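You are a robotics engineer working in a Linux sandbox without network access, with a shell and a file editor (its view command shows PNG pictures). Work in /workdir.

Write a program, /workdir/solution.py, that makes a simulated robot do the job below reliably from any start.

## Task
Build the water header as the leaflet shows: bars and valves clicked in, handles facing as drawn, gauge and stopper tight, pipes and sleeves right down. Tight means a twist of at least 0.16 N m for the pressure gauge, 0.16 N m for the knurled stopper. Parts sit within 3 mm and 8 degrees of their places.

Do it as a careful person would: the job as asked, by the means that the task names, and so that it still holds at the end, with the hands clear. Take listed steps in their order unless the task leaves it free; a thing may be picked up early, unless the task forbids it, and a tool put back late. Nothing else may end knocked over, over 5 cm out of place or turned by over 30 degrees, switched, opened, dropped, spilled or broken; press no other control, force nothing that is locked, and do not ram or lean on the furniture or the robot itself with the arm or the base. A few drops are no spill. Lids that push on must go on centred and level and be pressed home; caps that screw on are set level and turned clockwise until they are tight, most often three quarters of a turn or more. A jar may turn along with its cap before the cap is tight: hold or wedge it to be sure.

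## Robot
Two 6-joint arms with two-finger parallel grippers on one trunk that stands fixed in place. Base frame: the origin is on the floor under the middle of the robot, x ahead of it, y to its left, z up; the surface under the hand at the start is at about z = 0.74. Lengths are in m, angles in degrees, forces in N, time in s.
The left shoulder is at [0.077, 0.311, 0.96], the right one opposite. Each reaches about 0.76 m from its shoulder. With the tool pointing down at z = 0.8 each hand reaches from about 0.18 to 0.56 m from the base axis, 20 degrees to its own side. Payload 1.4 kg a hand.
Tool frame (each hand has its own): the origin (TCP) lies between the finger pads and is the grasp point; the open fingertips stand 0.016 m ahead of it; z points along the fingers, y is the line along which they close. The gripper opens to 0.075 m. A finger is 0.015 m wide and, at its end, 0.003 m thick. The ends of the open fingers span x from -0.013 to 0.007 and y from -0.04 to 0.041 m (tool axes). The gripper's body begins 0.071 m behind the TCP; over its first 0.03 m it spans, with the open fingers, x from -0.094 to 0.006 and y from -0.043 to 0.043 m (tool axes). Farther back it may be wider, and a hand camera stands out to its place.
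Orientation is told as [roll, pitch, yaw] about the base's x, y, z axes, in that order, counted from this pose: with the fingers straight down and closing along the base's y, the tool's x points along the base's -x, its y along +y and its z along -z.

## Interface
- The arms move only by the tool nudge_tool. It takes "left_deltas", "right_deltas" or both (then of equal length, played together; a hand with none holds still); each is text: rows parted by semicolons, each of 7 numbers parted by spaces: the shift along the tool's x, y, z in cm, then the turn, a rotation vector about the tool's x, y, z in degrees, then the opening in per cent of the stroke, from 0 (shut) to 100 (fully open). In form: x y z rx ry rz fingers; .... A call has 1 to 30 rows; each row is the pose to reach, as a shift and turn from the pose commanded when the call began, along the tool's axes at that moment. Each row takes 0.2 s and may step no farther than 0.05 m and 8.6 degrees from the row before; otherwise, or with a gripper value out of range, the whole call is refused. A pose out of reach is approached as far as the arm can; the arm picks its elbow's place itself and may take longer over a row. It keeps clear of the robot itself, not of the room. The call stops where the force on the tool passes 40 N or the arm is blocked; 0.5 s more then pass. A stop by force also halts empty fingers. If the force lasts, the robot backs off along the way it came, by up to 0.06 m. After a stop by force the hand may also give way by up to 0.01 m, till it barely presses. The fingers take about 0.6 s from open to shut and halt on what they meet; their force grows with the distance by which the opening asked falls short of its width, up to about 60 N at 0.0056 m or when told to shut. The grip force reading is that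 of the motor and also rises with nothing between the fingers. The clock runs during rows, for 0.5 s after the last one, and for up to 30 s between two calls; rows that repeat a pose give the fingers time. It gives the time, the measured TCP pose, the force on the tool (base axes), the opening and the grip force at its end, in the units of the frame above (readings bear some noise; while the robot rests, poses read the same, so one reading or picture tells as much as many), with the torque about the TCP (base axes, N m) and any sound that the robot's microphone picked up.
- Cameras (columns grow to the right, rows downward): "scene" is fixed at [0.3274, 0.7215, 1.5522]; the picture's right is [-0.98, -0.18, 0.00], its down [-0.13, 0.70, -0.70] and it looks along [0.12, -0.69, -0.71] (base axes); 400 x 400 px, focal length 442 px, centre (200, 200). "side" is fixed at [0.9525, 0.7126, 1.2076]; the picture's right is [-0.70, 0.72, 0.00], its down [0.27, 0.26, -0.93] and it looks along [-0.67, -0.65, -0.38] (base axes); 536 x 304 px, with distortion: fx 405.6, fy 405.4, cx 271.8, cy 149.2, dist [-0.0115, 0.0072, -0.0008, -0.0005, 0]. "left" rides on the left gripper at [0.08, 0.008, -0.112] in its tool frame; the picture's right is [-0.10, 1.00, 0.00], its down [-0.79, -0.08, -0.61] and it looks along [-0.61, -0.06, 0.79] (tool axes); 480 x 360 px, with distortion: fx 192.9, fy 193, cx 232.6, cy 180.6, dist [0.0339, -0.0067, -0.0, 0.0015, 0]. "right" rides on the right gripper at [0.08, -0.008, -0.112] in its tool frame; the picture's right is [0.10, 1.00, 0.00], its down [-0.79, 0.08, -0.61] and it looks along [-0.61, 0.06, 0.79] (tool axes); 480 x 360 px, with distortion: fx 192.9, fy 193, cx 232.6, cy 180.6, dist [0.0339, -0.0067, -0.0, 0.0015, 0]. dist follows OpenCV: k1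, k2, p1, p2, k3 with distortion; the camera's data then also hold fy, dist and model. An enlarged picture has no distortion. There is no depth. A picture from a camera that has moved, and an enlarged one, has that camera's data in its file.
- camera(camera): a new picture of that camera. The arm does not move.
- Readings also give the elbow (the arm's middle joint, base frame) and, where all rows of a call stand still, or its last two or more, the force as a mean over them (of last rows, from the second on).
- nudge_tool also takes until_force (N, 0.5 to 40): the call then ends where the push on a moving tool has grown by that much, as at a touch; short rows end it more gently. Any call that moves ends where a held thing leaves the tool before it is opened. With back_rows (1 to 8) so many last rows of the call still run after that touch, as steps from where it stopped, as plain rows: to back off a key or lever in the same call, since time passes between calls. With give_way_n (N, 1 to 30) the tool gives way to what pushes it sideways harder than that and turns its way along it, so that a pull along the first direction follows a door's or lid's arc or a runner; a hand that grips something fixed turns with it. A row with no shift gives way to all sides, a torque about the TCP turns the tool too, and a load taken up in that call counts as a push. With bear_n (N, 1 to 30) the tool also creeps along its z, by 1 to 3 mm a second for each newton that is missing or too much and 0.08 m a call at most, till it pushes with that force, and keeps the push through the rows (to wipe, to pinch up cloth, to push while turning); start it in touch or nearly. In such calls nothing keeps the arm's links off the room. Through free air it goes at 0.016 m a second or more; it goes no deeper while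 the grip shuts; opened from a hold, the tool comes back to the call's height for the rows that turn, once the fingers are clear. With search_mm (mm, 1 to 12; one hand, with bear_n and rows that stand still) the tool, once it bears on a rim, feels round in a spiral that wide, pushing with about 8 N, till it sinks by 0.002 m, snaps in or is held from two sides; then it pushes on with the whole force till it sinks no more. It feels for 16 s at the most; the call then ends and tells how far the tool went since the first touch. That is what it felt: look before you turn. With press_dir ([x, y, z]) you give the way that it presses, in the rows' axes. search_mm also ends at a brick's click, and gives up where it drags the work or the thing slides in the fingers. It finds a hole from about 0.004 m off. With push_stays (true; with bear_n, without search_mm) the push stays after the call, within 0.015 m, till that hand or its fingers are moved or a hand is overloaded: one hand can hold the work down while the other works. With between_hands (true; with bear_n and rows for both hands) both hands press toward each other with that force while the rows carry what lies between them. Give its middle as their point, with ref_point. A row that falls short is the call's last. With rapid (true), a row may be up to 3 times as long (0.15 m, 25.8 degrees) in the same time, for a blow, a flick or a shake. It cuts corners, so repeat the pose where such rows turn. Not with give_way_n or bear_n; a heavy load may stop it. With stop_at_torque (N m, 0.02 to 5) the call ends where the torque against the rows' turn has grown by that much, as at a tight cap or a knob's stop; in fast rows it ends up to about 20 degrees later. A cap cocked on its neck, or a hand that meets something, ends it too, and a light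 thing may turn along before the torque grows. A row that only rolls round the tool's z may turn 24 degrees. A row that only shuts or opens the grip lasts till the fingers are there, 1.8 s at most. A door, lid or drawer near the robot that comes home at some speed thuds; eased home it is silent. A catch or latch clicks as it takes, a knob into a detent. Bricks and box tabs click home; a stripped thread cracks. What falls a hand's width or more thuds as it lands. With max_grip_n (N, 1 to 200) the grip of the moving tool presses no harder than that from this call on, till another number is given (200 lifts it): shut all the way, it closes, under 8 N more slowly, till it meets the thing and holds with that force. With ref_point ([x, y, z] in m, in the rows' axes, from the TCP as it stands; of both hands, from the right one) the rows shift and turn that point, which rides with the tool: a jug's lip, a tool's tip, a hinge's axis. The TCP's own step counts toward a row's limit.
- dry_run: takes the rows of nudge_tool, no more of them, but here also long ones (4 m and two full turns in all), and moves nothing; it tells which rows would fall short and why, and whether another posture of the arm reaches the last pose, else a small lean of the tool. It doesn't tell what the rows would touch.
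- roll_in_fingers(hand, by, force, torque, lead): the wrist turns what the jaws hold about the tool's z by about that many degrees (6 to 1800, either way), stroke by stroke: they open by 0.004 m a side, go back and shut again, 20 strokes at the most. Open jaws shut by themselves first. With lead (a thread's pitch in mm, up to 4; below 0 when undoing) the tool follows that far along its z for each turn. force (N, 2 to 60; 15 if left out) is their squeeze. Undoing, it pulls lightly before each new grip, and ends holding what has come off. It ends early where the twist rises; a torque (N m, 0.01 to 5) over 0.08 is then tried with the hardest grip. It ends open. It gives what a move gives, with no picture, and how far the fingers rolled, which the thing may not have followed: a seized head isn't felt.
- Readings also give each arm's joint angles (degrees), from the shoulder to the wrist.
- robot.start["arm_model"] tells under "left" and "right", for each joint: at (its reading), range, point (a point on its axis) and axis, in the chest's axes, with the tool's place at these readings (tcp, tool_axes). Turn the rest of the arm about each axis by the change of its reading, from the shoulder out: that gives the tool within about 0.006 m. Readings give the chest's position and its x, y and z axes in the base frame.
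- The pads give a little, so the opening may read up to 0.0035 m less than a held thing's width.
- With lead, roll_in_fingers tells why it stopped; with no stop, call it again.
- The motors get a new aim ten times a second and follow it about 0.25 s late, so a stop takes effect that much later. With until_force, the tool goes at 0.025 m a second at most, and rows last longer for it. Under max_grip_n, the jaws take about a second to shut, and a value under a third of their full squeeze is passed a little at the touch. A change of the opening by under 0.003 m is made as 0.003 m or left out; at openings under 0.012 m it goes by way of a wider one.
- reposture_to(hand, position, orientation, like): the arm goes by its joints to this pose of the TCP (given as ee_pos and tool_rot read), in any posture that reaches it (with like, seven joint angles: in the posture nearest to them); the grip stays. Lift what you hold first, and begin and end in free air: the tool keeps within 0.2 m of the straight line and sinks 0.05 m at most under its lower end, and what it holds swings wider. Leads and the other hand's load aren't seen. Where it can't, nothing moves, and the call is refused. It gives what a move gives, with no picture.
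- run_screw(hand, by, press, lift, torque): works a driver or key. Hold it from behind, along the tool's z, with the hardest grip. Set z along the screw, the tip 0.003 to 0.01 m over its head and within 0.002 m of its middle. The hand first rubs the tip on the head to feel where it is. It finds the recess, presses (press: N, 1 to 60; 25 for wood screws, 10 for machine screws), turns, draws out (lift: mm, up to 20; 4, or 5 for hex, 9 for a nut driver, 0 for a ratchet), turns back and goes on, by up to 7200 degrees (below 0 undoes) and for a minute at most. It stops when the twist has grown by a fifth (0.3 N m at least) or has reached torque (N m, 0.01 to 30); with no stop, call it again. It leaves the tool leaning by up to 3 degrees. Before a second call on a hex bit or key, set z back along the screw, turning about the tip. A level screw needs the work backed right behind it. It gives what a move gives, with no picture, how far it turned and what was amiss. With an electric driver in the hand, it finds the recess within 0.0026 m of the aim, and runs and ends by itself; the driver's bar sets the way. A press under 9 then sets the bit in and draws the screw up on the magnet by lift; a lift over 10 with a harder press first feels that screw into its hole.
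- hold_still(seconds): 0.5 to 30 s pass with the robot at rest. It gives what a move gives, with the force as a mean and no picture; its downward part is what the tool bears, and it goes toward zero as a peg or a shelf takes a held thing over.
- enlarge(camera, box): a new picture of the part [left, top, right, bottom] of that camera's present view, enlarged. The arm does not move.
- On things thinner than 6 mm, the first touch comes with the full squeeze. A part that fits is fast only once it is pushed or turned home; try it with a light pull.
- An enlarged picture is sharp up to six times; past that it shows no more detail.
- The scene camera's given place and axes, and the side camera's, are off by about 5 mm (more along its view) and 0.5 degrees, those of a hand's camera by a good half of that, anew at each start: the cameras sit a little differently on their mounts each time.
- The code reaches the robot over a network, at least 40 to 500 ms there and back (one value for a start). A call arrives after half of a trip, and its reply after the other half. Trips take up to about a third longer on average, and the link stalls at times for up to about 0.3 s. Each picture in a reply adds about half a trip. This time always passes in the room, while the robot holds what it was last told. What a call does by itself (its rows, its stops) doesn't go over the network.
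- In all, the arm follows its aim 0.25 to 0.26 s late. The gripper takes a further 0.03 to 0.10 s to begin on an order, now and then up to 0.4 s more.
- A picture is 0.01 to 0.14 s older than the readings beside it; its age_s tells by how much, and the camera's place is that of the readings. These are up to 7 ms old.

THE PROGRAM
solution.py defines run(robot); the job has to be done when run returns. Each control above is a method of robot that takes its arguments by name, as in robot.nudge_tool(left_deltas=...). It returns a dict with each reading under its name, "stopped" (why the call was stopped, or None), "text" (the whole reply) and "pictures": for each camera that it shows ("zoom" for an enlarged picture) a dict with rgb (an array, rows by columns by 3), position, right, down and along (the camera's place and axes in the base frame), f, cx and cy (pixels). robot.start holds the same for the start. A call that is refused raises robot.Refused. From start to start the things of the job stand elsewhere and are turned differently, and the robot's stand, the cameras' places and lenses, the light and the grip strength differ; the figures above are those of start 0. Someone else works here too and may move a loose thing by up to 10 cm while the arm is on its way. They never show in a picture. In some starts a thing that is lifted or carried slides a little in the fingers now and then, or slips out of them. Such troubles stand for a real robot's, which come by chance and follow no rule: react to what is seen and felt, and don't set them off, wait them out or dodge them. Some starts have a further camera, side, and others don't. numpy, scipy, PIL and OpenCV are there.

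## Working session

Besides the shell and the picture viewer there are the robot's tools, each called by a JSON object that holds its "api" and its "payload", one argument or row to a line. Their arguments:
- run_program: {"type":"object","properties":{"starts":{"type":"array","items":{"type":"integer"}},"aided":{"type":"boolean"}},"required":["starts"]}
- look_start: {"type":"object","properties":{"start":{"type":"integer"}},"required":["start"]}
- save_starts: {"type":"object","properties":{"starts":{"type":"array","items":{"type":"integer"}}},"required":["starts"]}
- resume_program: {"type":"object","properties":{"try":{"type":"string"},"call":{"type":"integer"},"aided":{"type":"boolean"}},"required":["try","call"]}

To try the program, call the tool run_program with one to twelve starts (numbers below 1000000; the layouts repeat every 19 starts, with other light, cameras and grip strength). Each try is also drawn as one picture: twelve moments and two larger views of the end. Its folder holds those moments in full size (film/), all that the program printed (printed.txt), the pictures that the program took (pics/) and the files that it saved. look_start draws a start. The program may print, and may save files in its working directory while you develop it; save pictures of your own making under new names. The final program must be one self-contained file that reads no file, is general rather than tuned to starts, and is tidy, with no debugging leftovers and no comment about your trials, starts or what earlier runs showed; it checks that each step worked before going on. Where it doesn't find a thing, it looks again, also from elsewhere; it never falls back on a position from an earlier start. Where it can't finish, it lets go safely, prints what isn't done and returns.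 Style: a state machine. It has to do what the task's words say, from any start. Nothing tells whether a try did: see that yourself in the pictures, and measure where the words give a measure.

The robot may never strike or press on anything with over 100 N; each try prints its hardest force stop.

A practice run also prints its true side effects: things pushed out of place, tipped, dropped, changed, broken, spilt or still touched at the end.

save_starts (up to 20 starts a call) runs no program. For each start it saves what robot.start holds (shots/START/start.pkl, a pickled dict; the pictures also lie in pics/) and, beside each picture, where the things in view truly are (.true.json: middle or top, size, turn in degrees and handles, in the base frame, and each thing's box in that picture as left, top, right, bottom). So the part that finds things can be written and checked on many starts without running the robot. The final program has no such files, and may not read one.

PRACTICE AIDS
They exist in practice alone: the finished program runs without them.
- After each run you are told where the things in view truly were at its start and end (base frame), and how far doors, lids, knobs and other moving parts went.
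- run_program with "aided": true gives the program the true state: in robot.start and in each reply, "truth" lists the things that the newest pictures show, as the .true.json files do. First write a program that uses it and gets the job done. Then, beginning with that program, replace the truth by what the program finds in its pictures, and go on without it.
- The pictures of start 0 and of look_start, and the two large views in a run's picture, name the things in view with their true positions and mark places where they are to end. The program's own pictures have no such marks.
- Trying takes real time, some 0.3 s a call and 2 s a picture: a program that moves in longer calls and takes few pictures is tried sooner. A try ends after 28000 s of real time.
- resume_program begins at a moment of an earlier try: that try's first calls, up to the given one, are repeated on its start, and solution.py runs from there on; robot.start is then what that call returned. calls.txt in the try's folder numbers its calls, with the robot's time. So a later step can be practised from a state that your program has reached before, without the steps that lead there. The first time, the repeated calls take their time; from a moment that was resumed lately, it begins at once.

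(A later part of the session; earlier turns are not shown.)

{"api": "run_program", "payload": {
  "starts": [68,76,77,81,70,73,112,75],
  "aided": true
}}

```text
start 68: the program ran to its end; ended at 1914 s after 1303 calls; force stops 0; side effects: none; picture: runs/050_start68/film.png
truly, at the start (base frame, m): blue pipe stub middle [0.496, 0.514, 0.796], turned -83.0 degrees; copper sleeve middle [0.335, -0.356, 0.749], turned 165.0 degrees; blue pipe stub middle [0.502, 0.464, 0.796], turned -83.0 degrees; copper sleeve middle [0.348, -0.266, 0.764], turned -108.0 degrees; blue pipe stub middle [0.507, 0.415, 0.796], turned -83.0 degrees; copper sleeve middle [0.363, -0.219, 0.764], turned -108.0 degrees; red pipe stub middle [0.513, 0.365, 0.796], turned -83.0 degrees; copper sleeve middle [0.378, -0.171, 0.764], turned -108.0 degrees; red pipe stub middle [0.519, 0.315, 0.796], turned -83.0 degrees; copper sleeve middle [0.457, -0.101, 0.748], turned 101.0 degrees; cold water bar middle [0.277, 0.43, 0.754], turned 116.0 degrees; blue handled valve middle [0.459, -0.144, 0.778], turned -108.0 degrees; blue handled valve middle [0.444, -0.192, 0.778], turned -108.0 degrees; blue handled valve middle [0.429, -0.24, 0.778], turned -108.0 degrees; hot water bar middle [0.423, 0.468, 0.77], turned 107.0 degrees; red handled valve middle [0.413, -0.287, 0.778], turned -108.0 degrees
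truly, at the end (base frame, m): blue pipe stub middle [0.459, 0.07, 0.878], turned -149.0 degrees; copper sleeve middle [0.459, 0.07, 0.846], turned -119.0 degrees; blue pipe stub middle [0.46, 0.17, 0.878], turned 172.0 degrees; copper sleeve middle [0.553, 0.146, 0.867], turned -65.0 degrees; blue pipe stub middle [0.46, 0.12, 0.878], turned -152.0 degrees; copper sleeve middle [0.552, 0.095, 0.866], turned -53.0 degrees; red pipe stub middle [0.553, 0.146, 0.899], turned -99.0 degrees; copper sleeve middle [0.461, 0.17, 0.846], turned -64.0 degrees; red pipe stub middle [0.551, 0.095, 0.898], turned -84.0 degrees; copper sleeve middle [0.461, 0.12, 0.846], turned 86.0 degrees; cold water bar middle [0.46, 0.098, 0.783], turned -90.0 degrees; blue handled valve middle [0.454, 0.12, 0.824], turned -90.0 degrees; blue handled valve middle [0.454, 0.07, 0.824], turned -90.0 degrees; blue handled valve middle [0.454, 0.17, 0.824], turned -91.0 degrees; hot water bar middle [0.552, 0.098, 0.803], turned -90.0 degrees; red handled valve middle [0.546, 0.095, 0.844], turned -90.0 degrees
the header is built

start 76: the program ran to its end; ended at 2140 s after 1532 calls; force stops 0; side effects: none; picture: runs/050_start76/film.png
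truly, at the start (base frame, m): blue pipe stub middle [0.454, 0.39, 0.796], turned -82.0 degrees; copper sleeve middle [0.349, -0.457, 0.764], turned -96.0 degrees; blue pipe stub middle [0.461, 0.34, 0.796], turned -82.0 degrees; copper sleeve middle [0.354, -0.407, 0.764], turned -96.0 degrees; blue pipe stub middle [0.468, 0.291, 0.796], turned -82.0 degrees; copper sleeve middle [0.359, -0.358, 0.764], turned -96.0 degrees; red pipe stub middle [0.475, 0.241, 0.796], turned -82.0 degrees; copper sleeve middle [0.364, -0.308, 0.764], turned -96.0 degrees; red pipe stub middle [0.482, 0.192, 0.796], turned -82.0 degrees; copper sleeve middle [0.369, -0.258, 0.764], turned -96.0 degrees; cold water bar middle [0.235, 0.232, 0.763], turned 138.0 degrees; blue handled valve middle [0.488, -0.188, 0.76], turned -3.0 degrees; blue handled valve middle [0.433, -0.315, 0.778], turned -96.0 degrees; blue handled valve middle [0.428, -0.364, 0.778], turned -96.0 degrees; hot water bar middle [0.404, 0.194, 0.77], turned -66.0 degrees; red handled valve middle [0.423, -0.414, 0.778], turned -96.0 degrees
truly, at the end (base frame, m): blue pipe stub middle [0.462, 0.07, 0.878], turned 174.0 degrees; copper sleeve middle [0.46, 0.019, 0.846], turned -24.0 degrees; blue pipe stub middle [0.46, -0.031, 0.878], turned -70.0 degrees; copper sleeve middle [0.459, -0.031, 0.846], turned -41.0 degrees; blue pipe stub middle [0.46, 0.019, 0.878], turned -101.0 degrees; copper sleeve middle [0.553, -0.005, 0.866], turned -50.0 degrees; red pipe stub middle [0.553, 0.045, 0.898], turned -131.0 degrees; copper sleeve middle [0.553, 0.046, 0.866], turned -20.0 degrees; red pipe stub middle [0.552, -0.006, 0.898], turned -100.0 degrees; copper sleeve middle [0.461, 0.069, 0.846], turned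 -58.0 degrees; cold water bar middle [0.46, -0.002, 0.783], turned -90.0 degrees; blue handled valve middle [0.454, -0.031, 0.824], turned -90.0 degrees; blue handled valve middle [0.454, 0.07, 0.824], turned -90.0 degrees; blue handled valve middle [0.454, 0.02, 0.824], turned -91.0 degrees; hot water bar middle [0.552, -0.002, 0.803], turned -90.0 degrees; red handled valve middle [0.546, 0.045, 0.844], turned -91.0 degrees
setback: the hot bar has slipped from the hand
setback: the cold bar has slipped from the hand
setback: the blue valve has slipped from the hand
the header is built

start 77: the program ran to its end; ended at 1880 s after 1328 calls; force stops 0; side effects: none; picture: runs/050_start77/film.png
truly, at the start (base frame, m): blue pipe stub middle [0.575, 0.45, 0.796], turned -90.0 degrees; copper sleeve middle [0.444, -0.407, 0.749], turned -28.0 degrees; blue pipe stub middle [0.575, 0.4, 0.796], turned -90.0 degrees; copper sleeve middle [0.425, -0.32, 0.764], turned -90.0 degrees; blue pipe stub middle [0.575, 0.35, 0.796], turned -90.0 degrees; copper sleeve middle [0.425, -0.27, 0.764], turned -90.0 degrees; red pipe stub middle [0.575, 0.3, 0.796], turned -90.0 degrees; copper sleeve middle [0.425, -0.22, 0.764], turned -90.0 degrees; red pipe stub middle [0.575, 0.25, 0.796], turned -90.0 degrees; copper sleeve middle [0.468, -0.128, 0.748], turned 88.0 degrees; cold water bar middle [0.352, 0.253, 0.754], turned 113.0 degrees; blue handled valve middle [0.494, -0.17, 0.778], turned -90.0 degrees; blue handled valve middle [0.494, -0.22, 0.778], turned -90.0 degrees; blue handled valve middle [0.494, -0.27, 0.778], turned -90.0 degrees; hot water bar middle [0.497, 0.173, 0.768], turned 105.0 degrees; red handled valve middle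 [0.494, -0.32, 0.778], turned -90.0 degrees
truly, at the end (base frame, m): blue pipe stub middle [0.46, 0.07, 0.878], turned 165.0 degrees; copper sleeve middle [0.46, 0.02, 0.846], turned 100.0 degrees; blue pipe stub middle [0.46, 0.12, 0.878], turned -104.0 degrees; copper sleeve middle [0.553, 0.095, 0.866], turned -31.0 degrees; blue pipe stub middle [0.46, 0.021, 0.878], turned -162.0 degrees; copper sleeve middle [0.554, 0.044, 0.866], turned -49.0 degrees; red pipe stub middle [0.554, 0.095, 0.898], turned -107.0 degrees; copper sleeve middle [0.46, 0.12, 0.846], turned -74.0 degrees; red pipe stub middle [0.554, 0.045, 0.898], turned -108.0 degrees; copper sleeve middle [0.46, 0.071, 0.846], turned 33.0 degrees; cold water bar middle [0.46, 0.048, 0.783], turned -90.0 degrees; blue handled valve middle [0.454, 0.07, 0.824], turned -90.0 degrees; blue handled valve middle [0.454, 0.12, 0.824], turned -91.0 degrees; blue handled valve middle [0.454, 0.02, 0.824], turned -90.0 degrees; hot water bar middle [0.552, 0.048, 0.803], turned -90.0 degrees; red handled valve middle [0.547, 0.095, 0.844], turned -90.0 degrees
the header is built

start 81: the program ran to its end; ended at 1899 s after 1358 calls; force stops 0; side effects: none; picture: runs/050_start81/film.png
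truly, at the start (base frame, m): blue pipe stub middle [0.617, 0.439, 0.796], turned -104.0 degrees; copper sleeve middle [0.432, -0.41, 0.749], turned -178.0 degrees; blue pipe stub middle [0.605, 0.39, 0.796], turned -104.0 degrees; copper sleeve middle [0.425, -0.32, 0.764], turned -90.0 degrees; blue pipe stub middle [0.593, 0.342, 0.796], turned -104.0 degrees; copper sleeve middle [0.425, -0.27, 0.764], turned -90.0 degrees; red pipe stub middle [0.581, 0.293, 0.796], turned -104.0 degrees; copper sleeve middle [0.425, -0.22, 0.764], turned -90.0 degrees; red pipe stub middle [0.569, 0.245, 0.796], turned -104.0 degrees; copper sleeve middle [0.425, -0.17, 0.764], turned -90.0 degrees; cold water bar middle [0.396, 0.4, 0.766], turned 29.0 degrees; blue handled valve middle [0.494, -0.17, 0.778], turned -90.0 degrees; blue handled valve middle [0.494, -0.22, 0.778], turned -90.0 degrees; blue handled valve middle [0.494, -0.27, 0.778], turned -90.0 degrees; hot water bar middle [0.521, 0.36, 0.777], turned -104.0 degrees; red handled valve middle [0.494, -0.32, 0.778], turned -90.0 degrees
truly, at the end (base frame, m): blue pipe stub middle [0.461, 0.07, 0.878], turned -121.0 degrees; copper sleeve middle [0.459, 0.019, 0.846], turned 74.0 degrees; blue pipe stub middle [0.459, 0.019, 0.878], turned -136.0 degrees; copper sleeve middle [0.552, 0.094, 0.866], turned -46.0 degrees; blue pipe stub middle [0.459, 0.12, 0.878], turned -134.0 degrees; copper sleeve middle [0.553, 0.046, 0.866], turned -50.0 degrees; red pipe stub middle [0.553, 0.045, 0.898], turned -110.0 degrees; copper sleeve middle [0.459, 0.119, 0.846], turned -62.0 degrees; red pipe stub middle [0.552, 0.095, 0.898], turned -135.0 degrees; copper sleeve middle [0.461, 0.07, 0.846], turned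 -63.0 degrees; cold water bar middle [0.46, 0.048, 0.783], turned -90.0 degrees; blue handled valve middle [0.454, 0.02, 0.824], turned -90.0 degrees; blue handled valve middle [0.454, 0.12, 0.824], turned -91.0 degrees; blue handled valve middle [0.454, 0.07, 0.824], turned -91.0 degrees; hot water bar middle [0.552, 0.048, 0.803], turned -90.0 degrees; red handled valve middle [0.546, 0.095, 0.844], turned -90.0 degrees
the header is built

start 70: the program ran to its end; ended at 2115 s after 1485 calls; force stops 0; side effects: none; picture: runs/050_start70/film.png
truly, at the start (base frame, m): blue pipe stub middle [0.521, 0.483, 0.796], turned -81.0 degrees; copper sleeve middle [0.401, -0.347, 0.764], turned -91.0 degrees; blue pipe stub middle [0.529, 0.433, 0.796], turned -81.0 degrees; copper sleeve middle [0.402, -0.297, 0.764], turned -91.0 degrees; blue pipe stub middle [0.537, 0.384, 0.796], turned -81.0 degrees; copper sleeve middle [0.403, -0.247, 0.764], turned -91.0 degrees; red pipe stub middle [0.545, 0.334, 0.796], turned -81.0 degrees; copper sleeve middle [0.403, -0.197, 0.764], turned -91.0 degrees; red pipe stub middle [0.553, 0.285, 0.796], turned -81.0 degrees; copper sleeve middle [0.419, -0.118, 0.763], turned -140.0 degrees; cold water bar middle [0.321, 0.38, 0.764], turned 65.0 degrees; blue handled valve middle [0.473, -0.149, 0.778], turned -91.0 degrees; blue handled valve middle [0.472, -0.199, 0.778], turned -91.0 degrees; blue handled valve middle [0.472, -0.249, 0.778], turned -91.0 degrees; hot water bar middle [0.438, 0.441, 0.77], turned -95.0 degrees; red handled valve middle [0.471, -0.299, 0.778], turned -91.0 degrees
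truly, at the end (base frame, m): blue pipe stub middle [0.459, 0.07, 0.878], turned -168.0 degrees; copper sleeve middle [0.552, 0.095, 0.866], turned -18.0 degrees; blue pipe stub middle [0.46, 0.12, 0.878], turned 176.0 degrees; copper sleeve middle [0.552, 0.045, 0.866], turned -29.0 degrees; blue pipe stub middle [0.459, 0.02, 0.878], turned -156.0 degrees; copper sleeve middle [0.46, 0.121, 0.846], turned -46.0 degrees; red pipe stub middle [0.553, 0.045, 0.898], turned -89.0 degrees; copper sleeve middle [0.46, 0.07, 0.846], turned -62.0 degrees; red pipe stub middle [0.552, 0.094, 0.898], turned -153.0 degrees; copper sleeve middle [0.46, 0.021, 0.846], turned -65.0 degrees; cold water bar middle [0.46, 0.048, 0.783], turned -90.0 degrees; blue handled valve middle [0.454, 0.12, 0.824], turned -91.0 degrees; blue handled valve middle [0.454, 0.02, 0.824], turned -90.0 degrees; blue handled valve middle [0.454, 0.07, 0.824], turned -91.0 degrees; hot water bar middle [0.552, 0.048, 0.803], turned -90.0 degrees; red handled valve middle [0.546, 0.095, 0.844], turned -91.0 degrees
setback: the hot bar doesn't show where it should
setback: the cold bar has slipped from the hand
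setback: the stopper has slipped from the hand
the header is built

start 73: the program ran to its end; ended at 3447 s after 1962 calls; force stops 5, the hardest at 40 N; side effects: none; picture: runs/050_start73/film.png
truly, at the start (base frame, m): blue pipe stub middle [0.458, 0.509, 0.796], turned -67.0 degrees; copper sleeve middle [0.453, -0.357, 0.75], turned -13.0 degrees; blue pipe stub middle [0.477, 0.462, 0.796], turned -67.0 degrees; copper sleeve middle [0.425, -0.27, 0.764], turned -90.0 degrees; blue pipe stub middle [0.497, 0.416, 0.796], turned -67.0 degrees; copper sleeve middle [0.425, -0.22, 0.764], turned -90.0 degrees; red pipe stub middle [0.516, 0.37, 0.796], turned -67.0 degrees; copper sleeve middle [0.425, -0.17, 0.764], turned -90.0 degrees; red pipe stub middle [0.535, 0.324, 0.796], turned -67.0 degrees; copper sleeve middle [0.448, -0.096, 0.764], turned 161.0 degrees; cold water bar middle [0.286, 0.356, 0.761], turned -80.0 degrees; blue handled valve middle [0.494, -0.12, 0.778], turned -90.0 degrees; blue handled valve middle [0.494, -0.17, 0.778], turned -90.0 degrees; blue handled valve middle [0.494, -0.22, 0.778], turned -90.0 degrees; hot water bar middle [0.41, 0.483, 0.77], turned 126.0 degrees; red handled valve middle [0.494, -0.27, 0.778], turned -90.0 degrees
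truly, at the end (base frame, m): blue pipe stub middle [0.462, 0.171, 0.878], turned -155.0 degrees; copper sleeve middle [0.459, 0.07, 0.846], turned -176.0 degrees; blue pipe stub middle [0.46, 0.12, 0.878], turned 149.0 degrees; copper sleeve middle [0.46, 0.12, 0.846], turned -60.0 degrees; blue pipe stub middle [0.459, 0.07, 0.878], turned -142.0 degrees; copper sleeve middle [0.553, 0.096, 0.866], turned -63.0 degrees; red pipe stub middle [0.553, 0.095, 0.898], turned -93.0 degrees; copper sleeve middle [0.461, 0.171, 0.846], turned -66.0 degrees; red pipe stub middle [0.551, 0.145, 0.898], turned -175.0 degrees; copper sleeve middle [0.551, 0.145, 0.866], turned -175.0 degrees; cold water bar middle [0.46, 0.098, 0.783], turned -90.0 degrees; blue handled valve middle [0.455, 0.17, 0.824], turned -90.0 degrees; blue handled valve middle [0.454, 0.12, 0.824], turned -91.0 degrees; blue handled valve middle [0.454, 0.07, 0.824], turned -90.0 degrees; hot water bar middle [0.552, 0.098, 0.803], turned -90.0 degrees; red handled valve middle [0.546, 0.145, 0.844], turned -90.0 degrees
setback: the gauge doesn't show where it should
setback: the fingers don't get round the gauge
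not done: gauge

start 112: the program ran to its end; ended at 2048 s after 1362 calls; force stops 0; side effects: none; picture: runs/050_start112/film.png
truly, at the start (base frame, m): blue pipe stub middle [0.524, 0.539, 0.796], turned -82.0 degrees; copper sleeve middle [0.389, -0.329, 0.764], turned -91.0 degrees; blue pipe stub middle [0.53, 0.49, 0.796], turned -82.0 degrees; copper sleeve middle [0.391, -0.279, 0.764], turned -91.0 degrees; blue pipe stub middle [0.537, 0.44, 0.796], turned -82.0 degrees; copper sleeve middle [0.392, -0.229, 0.764], turned -91.0 degrees; red pipe stub middle [0.543, 0.391, 0.796], turned -82.0 degrees; copper sleeve middle [0.393, -0.179, 0.764], turned -91.0 degrees; red pipe stub middle [0.55, 0.341, 0.796], turned -82.0 degrees; copper sleeve middle [0.394, -0.129, 0.764], turned -91.0 degrees; cold water bar middle [0.389, 0.289, 0.77], turned 75.0 degrees; blue handled valve middle [0.463, -0.131, 0.778], turned -91.0 degrees; blue handled valve middle [0.462, -0.181, 0.778], turned -91.0 degrees; blue handled valve middle [0.461, -0.231, 0.778], turned -91.0 degrees; hot water bar middle [0.462, 0.431, 0.777], turned -82.0 degrees; red handled valve middle [0.459, -0.281, 0.778], turned -91.0 degrees
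truly, at the end (base frame, m): blue pipe stub middle [0.51, 0.07, 0.878], turned -128.0 degrees; copper sleeve middle [0.51, 0.171, 0.846], turned -103.0 degrees; blue pipe stub middle [0.51, 0.12, 0.878], turned 131.0 degrees; copper sleeve middle [0.601, 0.095, 0.866], turned -53.0 degrees; blue pipe stub middle [0.51, 0.171, 0.878], turned 173.0 degrees; copper sleeve middle [0.602, 0.145, 0.866], turned -45.0 degrees; red pipe stub middle [0.602, 0.095, 0.898], turned -84.0 degrees; copper sleeve middle [0.51, 0.07, 0.846], turned -62.0 degrees; red pipe stub middle [0.602, 0.145, 0.898], turned -117.0 degrees; copper sleeve middle [0.51, 0.12, 0.846], turned -39.0 degrees; cold water bar middle [0.51, 0.098, 0.783], turned -90.0 degrees; blue handled valve middle [0.504, 0.17, 0.824], turned -89.0 degrees; blue handled valve middle [0.504, 0.07, 0.824], turned -91.0 degrees; blue handled valve middle [0.504, 0.12, 0.824], turned -90.0 degrees; hot water bar middle [0.602, 0.098, 0.803], turned -90.0 degrees; red handled valve middle [0.596, 0.145, 0.844], turned -89.0 degrees
setback: the red valve doesn't show where it should
the header is built

start 75: the program ran to its end; ended at 2117 s after 1460 calls; force stops 0; side effects: none; picture: runs/050_start75/film.png
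truly, at the start (base frame, m): blue pipe stub middle [0.557, 0.457, 0.796], turned -87.0 degrees; copper sleeve middle [0.445, -0.4, 0.748], turned -102.0 degrees; blue pipe stub middle [0.56, 0.407, 0.796], turned -87.0 degrees; copper sleeve middle [0.431, -0.311, 0.764], turned -90.0 degrees; blue pipe stub middle [0.563, 0.357, 0.796], turned -87.0 degrees; copper sleeve middle [0.431, -0.261, 0.764], turned -90.0 degrees; red pipe stub middle [0.566, 0.307, 0.796], turned -87.0 degrees; copper sleeve middle [0.431, -0.211, 0.764], turned -90.0 degrees; red pipe stub middle [0.568, 0.257, 0.796], turned -87.0 degrees; copper sleeve middle [0.43, -0.161, 0.764], turned -90.0 degrees; cold water bar middle [0.398, 0.268, 0.77], turned -73.0 degrees; blue handled valve middle [0.499, -0.161, 0.778], turned -90.0 degrees; blue handled valve middle [0.5, -0.211, 0.778], turned -90.0 degrees; blue handled valve middle [0.5, -0.261, 0.778], turned -90.0 degrees; hot water bar middle [0.49, 0.4, 0.77], turned -84.0 degrees; red handled valve middle [0.5, -0.311, 0.778], turned -90.0 degrees
truly, at the end (base frame, m): blue pipe stub middle [0.459, 0.071, 0.878], turned 156.0 degrees; copper sleeve middle [0.459, 0.02, 0.846], turned 31.0 degrees; blue pipe stub middle [0.459, 0.02, 0.878], turned -161.0 degrees; copper sleeve middle [0.459, 0.07, 0.846], turned -55.0 degrees; blue pipe stub middle [0.461, 0.12, 0.878], turned -60.0 degrees; copper sleeve middle [0.552, 0.044, 0.866], turned -58.0 degrees; red pipe stub middle [0.553, 0.045, 0.898], turned -100.0 degrees; copper sleeve middle [0.553, 0.095, 0.866], turned -29.0 degrees; red pipe stub middle [0.552, 0.095, 0.898], turned -133.0 degrees; copper sleeve middle [0.46, 0.119, 0.846], turned -56.0 degrees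; cold water bar middle [0.46, 0.048, 0.783], turned -90.0 degrees; blue handled valve middle [0.453, 0.02, 0.824], turned -91.0 degrees; blue handled valve middle [0.454, 0.12, 0.824], turned -91.0 degrees; blue handled valve middle [0.454, 0.07, 0.824], turned -90.0 degrees; hot water bar middle [0.552, 0.048, 0.803], turned -90.0 degrees; red handled valve middle [0.546, 0.095, 0.844], turned -90.0 degrees
setback: the red valve has slipped from the hand
setback: the sleeve doesn't show where it should
the header is built
```

```bash
cd /workdir; ./Q 050 | sed 's/ w0 v0\]/]/g; s/ w[0-9] v1 P[0-9]*\]/]/g; s/ w[0-9] v1\]/]/g' | cut -c1-900
```

```text
== 050_start112
24 30s r29 SURVEY HBl[68]* CBl>[113] CBl[141]* str[186 w4 v1 Pk21:0.42]S gar[356 w10 v3 Pk13:0.36] RVr>[494]S RVl[515]* I RVr>[580]
601 1002s r1048 *** SETBACK the red valve doesn't show where it should
601 1002s r1048 SURVEY I RVl>[655] RVl[682]* BVl[737]* BVr[783 w10 v1 P24]* BVr[847]* RPl[893] RPl[942] BPl[996] BPl[1044] BPl[1088] sll[1138]SS sll[1182] slr[1226] sll[1266] sll[1311]
1350 2013s r2122 REVIEW
1360 2036s r2139 DOUBT []
1360 2036s r2139 FINISH
1362 2048s r2147 END done 19 of 19
== 050_start68
24 30s r29 SURVEY HBl>[70] HBr>[92] HBl[119]* CBl>[160] CBl[184]* str[231 w4 v1 Pk17:0.62] gar[383 w12 v3 Pk7:0.32] RVr[511 w8 v2 P24]B(EX True red valve sup 0.63 seen 397 xy -0.3 0.0 depth 8.3 rot -1.3 2.7 0.1 filled False over [0) RVl[562 w3 v0 P18]* RVr[592]* BVr[647]* BVl[689]* BVr[736]* RPl[788 w12 v1 P14] RPl[848] BPl[893 w12 v1 P14] BPl[960] BPl[1006] sll[1053] sll[1094] sll[1136] slr[1177] I slr[1238]
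1291 1872s r2074 REVIEW
1301 1900s r2095 DOUBT []
1301 1900s r2095 FINISH
1303 1914s r2102 END done 19 of 19
== 050_start70
24 29s r26 SURVEY sll>[68] HBl>[94]
101 179s r267 *** SETBACK the hot bar doesn't show where it should
101 179s r267 SURVEY HBl>[146] HBl[167]* CBl>[212] CBl[234]L
253 432s r565 *** SETBACK the cold bar has slipped from the hand
253 432s r565 SURVEY CBl[297]* str[357]L
374 626s r757 *** SETBACK the stopper has slipped from the hand
374 626s r757 SURVEY str[418 w4 v1 Pk15:0.48]S gar[545 w5 v1 Pk10:0.39] RVr[656]*B I RVr>[723] RVl[746]* BVr[803]* BVr[851]* BVr[900]* RPl[947] RPl[997] BPl[1046] BPl[1091] BPl[1137] slr[1182] slr[1228 w14 v3] slr[1310]SS sll[1374] sll[1426]
1473 2084s r2309 REVIEW
1483 2106s r2326 DOUBT []
1483 2106s r2326 FINISH
1485 2115s r2332 END done 19 of 19
== 050_start73
26 38s r32 SURVEY HBl>[76] HBr>[102] HBl[132]* CBl>[190] CBl>[217] CBl[242]* str[278 w4 v1 Pk19:0.58] gar[438]
442 838s r887 *** SETBACK the gauge doesn't show where it should
442 838s r887 SURVEY MISSING ['gauge']
493 932s r993 SURVEY MISSING ['gauge']
543 1044s r1103 SURVEY MISSING ['gauge']
597 1161s r1203 SURVEY MISSING ['gauge']
645 1269s r1292 SURVEY MISSING ['gauge']
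697 1379s r1388 SURVEY MISSING ['gauge'] RVr[755 w10 v1 P36]BB(EX True red valve sup 0.57 seen 370 xy -0.4 0.0 depth 9.6 rot 1.2 3.1 0.1 filled False over [0.) RVl[822 w3 v0 P18]* I MISSING ['gauge'] RVr>[873] RVl[902]* BVl[957]* BVr[1004]* BVr[1056]* RPl[1109] RPl[1158] BPl[1218 w12 v1 P14] BPl[1295] BPl[1351] sll[1399] sll[1451]SS sll[1504] slr[1555] I MISSING ['gauge'] slr>[1626] slr[1652]
1699 2925s r3055 REVIEW
1713 2957s r3079 DOUBT ['blue valve']
1725 2972s r3093 SURVEY MISSING ['gauge']
1781 3071s r3179 SURVEY I gar>[1856]CFFCFFFC
1897 3301s r3360 *** SETBACK the fingers don't get round the gauge
1897 3301s r3360 SURVEY MISSING ['gauge']
1949 3393s r3445 REVIEW
1960 3432s r3473 DOUBT []
1960 3432s r3473 FINISH
1962 3447s r3482 END done 18 of 19
== 050_start75
24 30s r28 SURVEY HBl>[72] HBl[96]* CBl>[147]C CBl[181]* str[215 w4 v1 Pk12:0.34]CSS gar[349 w5 v1 Pk11:0.38] RVr[480]* I RVr>[537]L
553 916s r1007 *** SETBACK the red valve has slipped from the hand
553 916s r1007 SURVEY I RVr>[611] RVl[639]* BVr[690]* BVr[740]* BVr[792]* RPl[844 w14 v1 P14] RPl[918] BPl[961 w10 v1 P14] BPl[1019] BPl[1069] sll[1114 w1 v0]CS
1147 1692s r1873 *** SETBACK the sleeve doesn't show where it should
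1155 1710s r1889 SURVEY sll[1204]S slr[1250] sll[1307] slr[1354] slr[1399]
1448 2084s r2288 REVIEW
1458 2107s r2308 DOUBT []
1458 2107s r2308 FINISH
1460 2117s r2315 END done 19 of 19
== 050_start76
24 28s r29 SURVEY HBl>[68] HBr[90]L
106 174s r265 *** SETBACK the hot bar has slipped from the hand
106 174s r265 SURVEY HBr[151]*B CBl>[211] CBr[238]L
258 410s r528 *** SETBACK the cold bar has slipped from the hand
258 410s r528 SURVEY CBr[299]* str[343 w4 v1 Pk16:0.38] gar[472 w5 v1 Pk10:0.36] RVr[583]* I RVr>[643] RVr[663]* BVr[704]* BVr[750]* I BVr>[808] I BVr>[842]CCL
879 1391s r1510 *** SETBACK the blue valve has slipped from the hand
879 1391s r1510 SURVEY I BVr>[933] BVr[957]* RPl[999] RPr[1044] BPl[1084 w10 v1 P14] BPl[1143] BPl[1192]S slr[1236 w16 v3] slr[1333]SS slr[1372] slr[1429] slr[1477]
1520 2112s r2338 REVIEW
1530 2130s r2354 DOUBT []
1530 2130s r2354 FINISH
1532 2140s r2359 END done 19 of 19
== 050_start77
24 30s r28 SURVEY HBl>[78] HBr>[104] HBl[133]* CBl>[195]S CBl[219]* str[265 w5 v1 Pk16:0.39] gar[409 w4 v1 Pk11:0.36] RVr[518]* I RVr>[572] RVl[595]* BVr[656]* BVr[701]* BVr[749]* RPl[796 w11 v1 P20] RPl[859]S BPl[900 w10 v1 P14] BPl[957 w11 v1 P14] BPl[1016] slr[1059] slr[1099] slr[1146]SS slr[1191] I slr~[1244] I slr[1272]
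1314 1848s r2022 REVIEW
1326 1870s r2039 DOUBT []
1326 1870s r2039 FINISH
1328 1880s r2045 END done 19 of 19
== 050_start81
24 29s r27 SURVEY HBl[70]* CBl>[121] CBl[146]* str[196 w4 v1 Pk15:0.52]S gar[325 w4 v1 Pk9:0.33]C RVr[427 w8 v2 P18]* I RVr>[488]S RVr[513 w10 v1 P30]*B BVr[570]C* BVr[629]* BVr[678]* RPl[722] RPl[770 w11 v1 P14] BPl[831]S BPl[880] BPl[923] slr[968]C slr[1020] slr[1060 w18 v2]SSS sll[1182] I slr[1241]
1282 1786s r2041 REVIEW
1293 1813s r2061 DOUBT ['red pipe', 'blue pipe'] BPr[1299 w9 v0 P14]
1346 1866s r2152 REVIEW
1356 1888s r2170 DOUBT []
1356 1888s r2170 FINISH
1358 1899s r2177 END done 19 of 19
```

View /workdir/runs/050_start73/film.png

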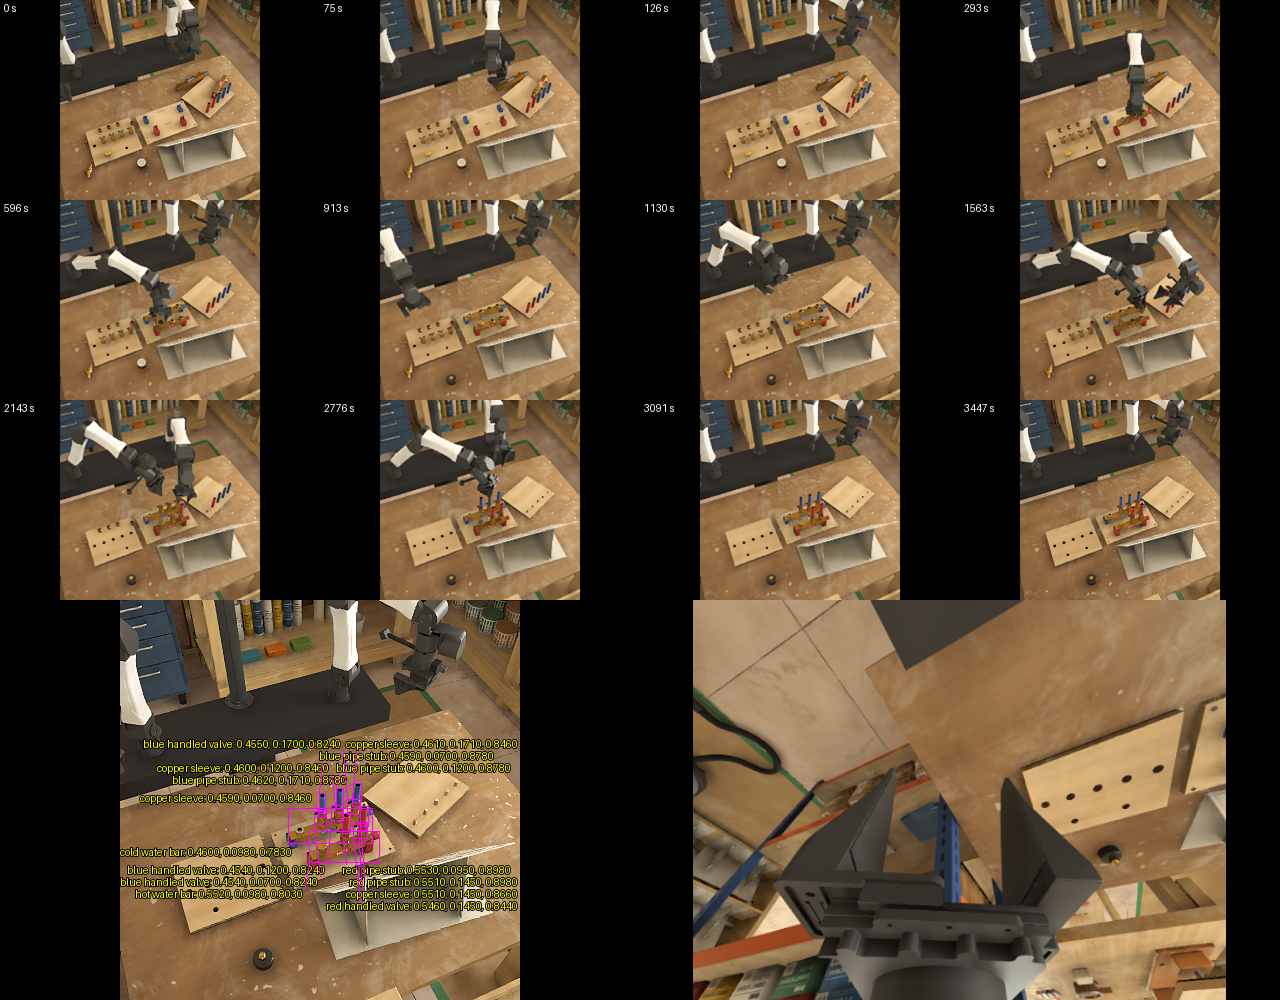

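```bash
cd /workdir; ./P 050_start73 434 445 260; grep -n "parts" runs/050_start73/log.txt | sed -E 's/.*(gauge\([^)]*\)[0-9]*).*/\1/' | cut -c1-100 | head -20; ./P 050_start73 1780 1900 200 | head -60; ls runs/050_start73/fit | awk -F_ '$1>=430 && $1<=450'; ls runs/050_start73/film
```

```text
437 call hold_still right {'seconds': 0.5} F [-9.5, -9.0, -2.7] w 0.0583 | 
438 examine True stopper sup 0.69 seen 113 xy -0.1 -0.0 depth 10.1 rot -0.0 -1.2 -0.0 filled True over [0. 0.]
438 PICK gauge(694 -135 762 t0) right cost 1.2 w47 at [689.3 -135.8 774.2] az 15 tilt 45 -> at [459.1 -2.8 826.5] az 60 tilt 45 seat risk 0.3
441 refit 0.43>0.42 r [0.3 -0.5 0.5] mm [-0. 0.2 -0.1] deg sup 0.41/303 0.1s
442 refit 0.19>0.19 r [-0.1 -1. 0.1] mm [0.2 -0.1 0. ] deg sup 0.11/242 0.1s
442 refit 0.19>0.19 r [0.1 -0.2 -0. ] mm [0. -0. 0.] deg sup 0.11/242 0.1s
442 track gauge sup 0.01 seen 315 [0. 0. 0.] mm [0. 0. 0.] deg
442 *** SETBACK the gauge doesn't show where it should
442 SURVEY
gauge(694 -135 762 t0)35
192:[493 932s r993]   parts red pipe(537 320 796 t0)66 red pipe(518 366 796 t0)58 blue pipe(459 504 
201:[543 1044s r1103]   parts red pipe(537 320 796 t0)66 red pipe(518 366 796 t0)58 blue pipe(498 41
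213:[597 1161s r1203]   parts red pipe(537 321 796 t0)68 red pipe(517 367 796 t0)61 blue pipe(497 41
221:[645 1269s r1292]   parts red pipe(537 320 796 t0)65 red pipe(517 366 796 t0)64 blue pipe(498 41
231:[697 1379s r1388]   parts red pipe(537 321 796 t0)68 red pipe(517 366 796 t0)64 blue pipe(498 41
243:[755 1498s r1491]   parts red pipe(537 321 796 t0)69 red pipe(517 367 796 t0)64 blue pipe(459 50
310:[873 1703s r1702]   parts red pipe(536 321 796 t0)69 red pipe(517 368 795 t1)64 blue pipe(458 50
707:[1626 2814s r2944]   parts sleeve(456 -362 750 t88)40 MISSING ['gauge']
766:[1781 3071s r3179]   parts  MISSING ['gauge']
gauge(744 -206 762 t179)36
gauge(746 -203 762 t179)43
818:[1949 3393s r3445]   parts  MISSING ['gauge']
1781 refit 0.44>0.45 r [2.9 -1.6 5.9] mm [-0.4 0.2 0.5] deg sup 0.44/592 0.2s
1781 parts MISSING ['gauge']
1781 SURVEY
1786 call hold_still right {'seconds': 0.5} F [2.4, -1.1, 2.0] w 0.0751 | 
1790 call hold_still right {'seconds': 0.5} F [2.7, -1.0, 1.6] w 0.0751 | 
1794 call hold_still right {'seconds': 0.5} F [2.1, -0.9, 1.2] w 0.0751 | 
1800 call hold_still right {'seconds': 0.5} F [1.8, -1.1, 1.9] w 0.0751 | 
1806 call hold_still right {'seconds': 0.5} F [2.5, -1.2, 0.7] w 0.0751 | 
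1810 call hold_still right {'seconds': 0.5} F [2.5, -0.3, 1.1] w 0.0751 | 
1821 call hold_still right {'seconds': 0.5} F [4.0, 1.9, 3.1] w 0.0751 | 
1831 call hold_still right {'seconds': 0.5} F [-5.0, -3.6, -3.1] w 0.0751 | 
1835 call hold_still right {'seconds': 0.5} F [-6.1, 2.2, -2.6] w 0.0751 | 
1839 call hold_still right {'seconds': 0.5} F [-6.4, 0.1, -1.8] w 0.0751 | 
1841 parts gauge(744 -206 762 t179)36 MISSING []
1841 INSPECT gauge(744 -206 762 t179) q 0.36
1844 refit 0.41>0.41 r [3.2 0.9 0.3] mm [-0.2 -0. -0. ] deg sup 0.40/67 0.0s
1848 call hold_still right {'seconds': 0.5} F [0.7, 0.5, 2.8] w 0.0751 | 
1854 call hold_still right {'seconds': 0.5} F [1.5, -0.9, 2.2] w 0.0751 | 
1856 parts gauge(746 -203 762 t179)43 MISSING []
1856 PICK gauge(746 -203 762 t179) right cost 18.3 w47 at [738.3 -203.6 761.2] az 5 tilt 46 -> at [257. -260.9 771.2] az -90 tilt 45 bench risk 5.7
1860 call hold_still right {'seconds': 0.5} F [-11.6, -2.4, 0.4] w 0.0751 | 
1862 track gauge sup 0.64 seen 211 [-0.2 -0.2 0. ] mm [0.1 -0. 0. ] deg
1865 track gauge sup 0.56 seen 138 [0.5 0.4 -0.2] mm [0.4 0.3 -0.2] deg
1869 close_in False [-1.7 -0.1 -6.1] mm [-0.3 0.3 0.6] deg
1872 call hold_still right {'seconds': 0.5} F [-41.2, -7.7, -2.4] w 0.0751 | 
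1873 track gauge sup 0.61 seen 186 [2.3 0.4 0.4] mm [-0.4 0.2 -0. ] deg
1874 call nudge_tool right {} F [-1.1, -0.1, -0.1] w 0.0749 | stopped in row 5 (right hand): the force on the tool passed its limit at 40 N (the readings are from after the stop); the commanded pose i
1876 call nudge_tool right {} F [-3.6, -0.8, 2.1] w 0.0749 | stopped in row 6 (right hand): the force on the tool passed its limit at 40 N (the readings are from after the stop); the commanded pose is
1878 call hold_still right {'seconds': 0.5} F [11.9, 1.8, -2.6] w 0.0751 | 
1879 track gauge sup 0.51 seen 183 [0.3 0.2 0.3] mm [0.2 -0.4 -0. ] deg
1879 close_in False [-25.8 -4.2 -2. ] mm [-0.8 6.6 0.2] deg
1881 call nudge_tool right {} F [10.7, 1.2, 0.4] w 0.0751 | stopped in row 5 (right hand): the force on the tool passed its limit at 40 N (the readings are from after the stop); the commanded pose is 
1883 call hold_still right {'seconds': 0.5} F [12.6, 2.2, -1.4] w 0.0751 | 
1884 track gauge sup 0.48 seen 164 [-0.4 -0.4 -0.4] mm [1.3 -1.1 0.2] deg
1886 call nudge_tool right {} F [4.6, 0.4, 0.8] w 0.0751 | stopped in row 11 (right hand): the force on the tool passed its limit at 40 N (the readings are from after the stop); the commanded pose is 
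1888 call nudge_tool right {} F [-2.9, -0.3, 2.1] w 0.0751 | stopped in row 8 (right hand): the force on the tool passed its limit at 40 N (the readings are from after the stop); the commanded pose is
1890 call hold_still right {'seconds': 0.5} F [12.3, 1.6, -2.8] w 0.0751 | 
1891 track gauge sup 0.55 seen 187 [-0.4 -0.1 0.2] mm [-0.9 0.8 0.4] deg
1896 close_in False [-5.3 -0.6 -3.4] mm [1.9 1. -2.7] deg
1897 *** SETBACK the fingers don't get round the gauge
1897 SURVEY
0438_0.jpg
0438_1.jpg
0441_0.jpg
0441_0r.jpg
0442_0.jpg
0442_0r.jpg
00_0s.png
01_75s.png
02_126s.png
03_293s.png
04_596s.png
05_913s.png
06_1130s.png
07_1563s.png
08_2143s.png
09_2776s.png
10_3091s.png
11_3447s.png
```

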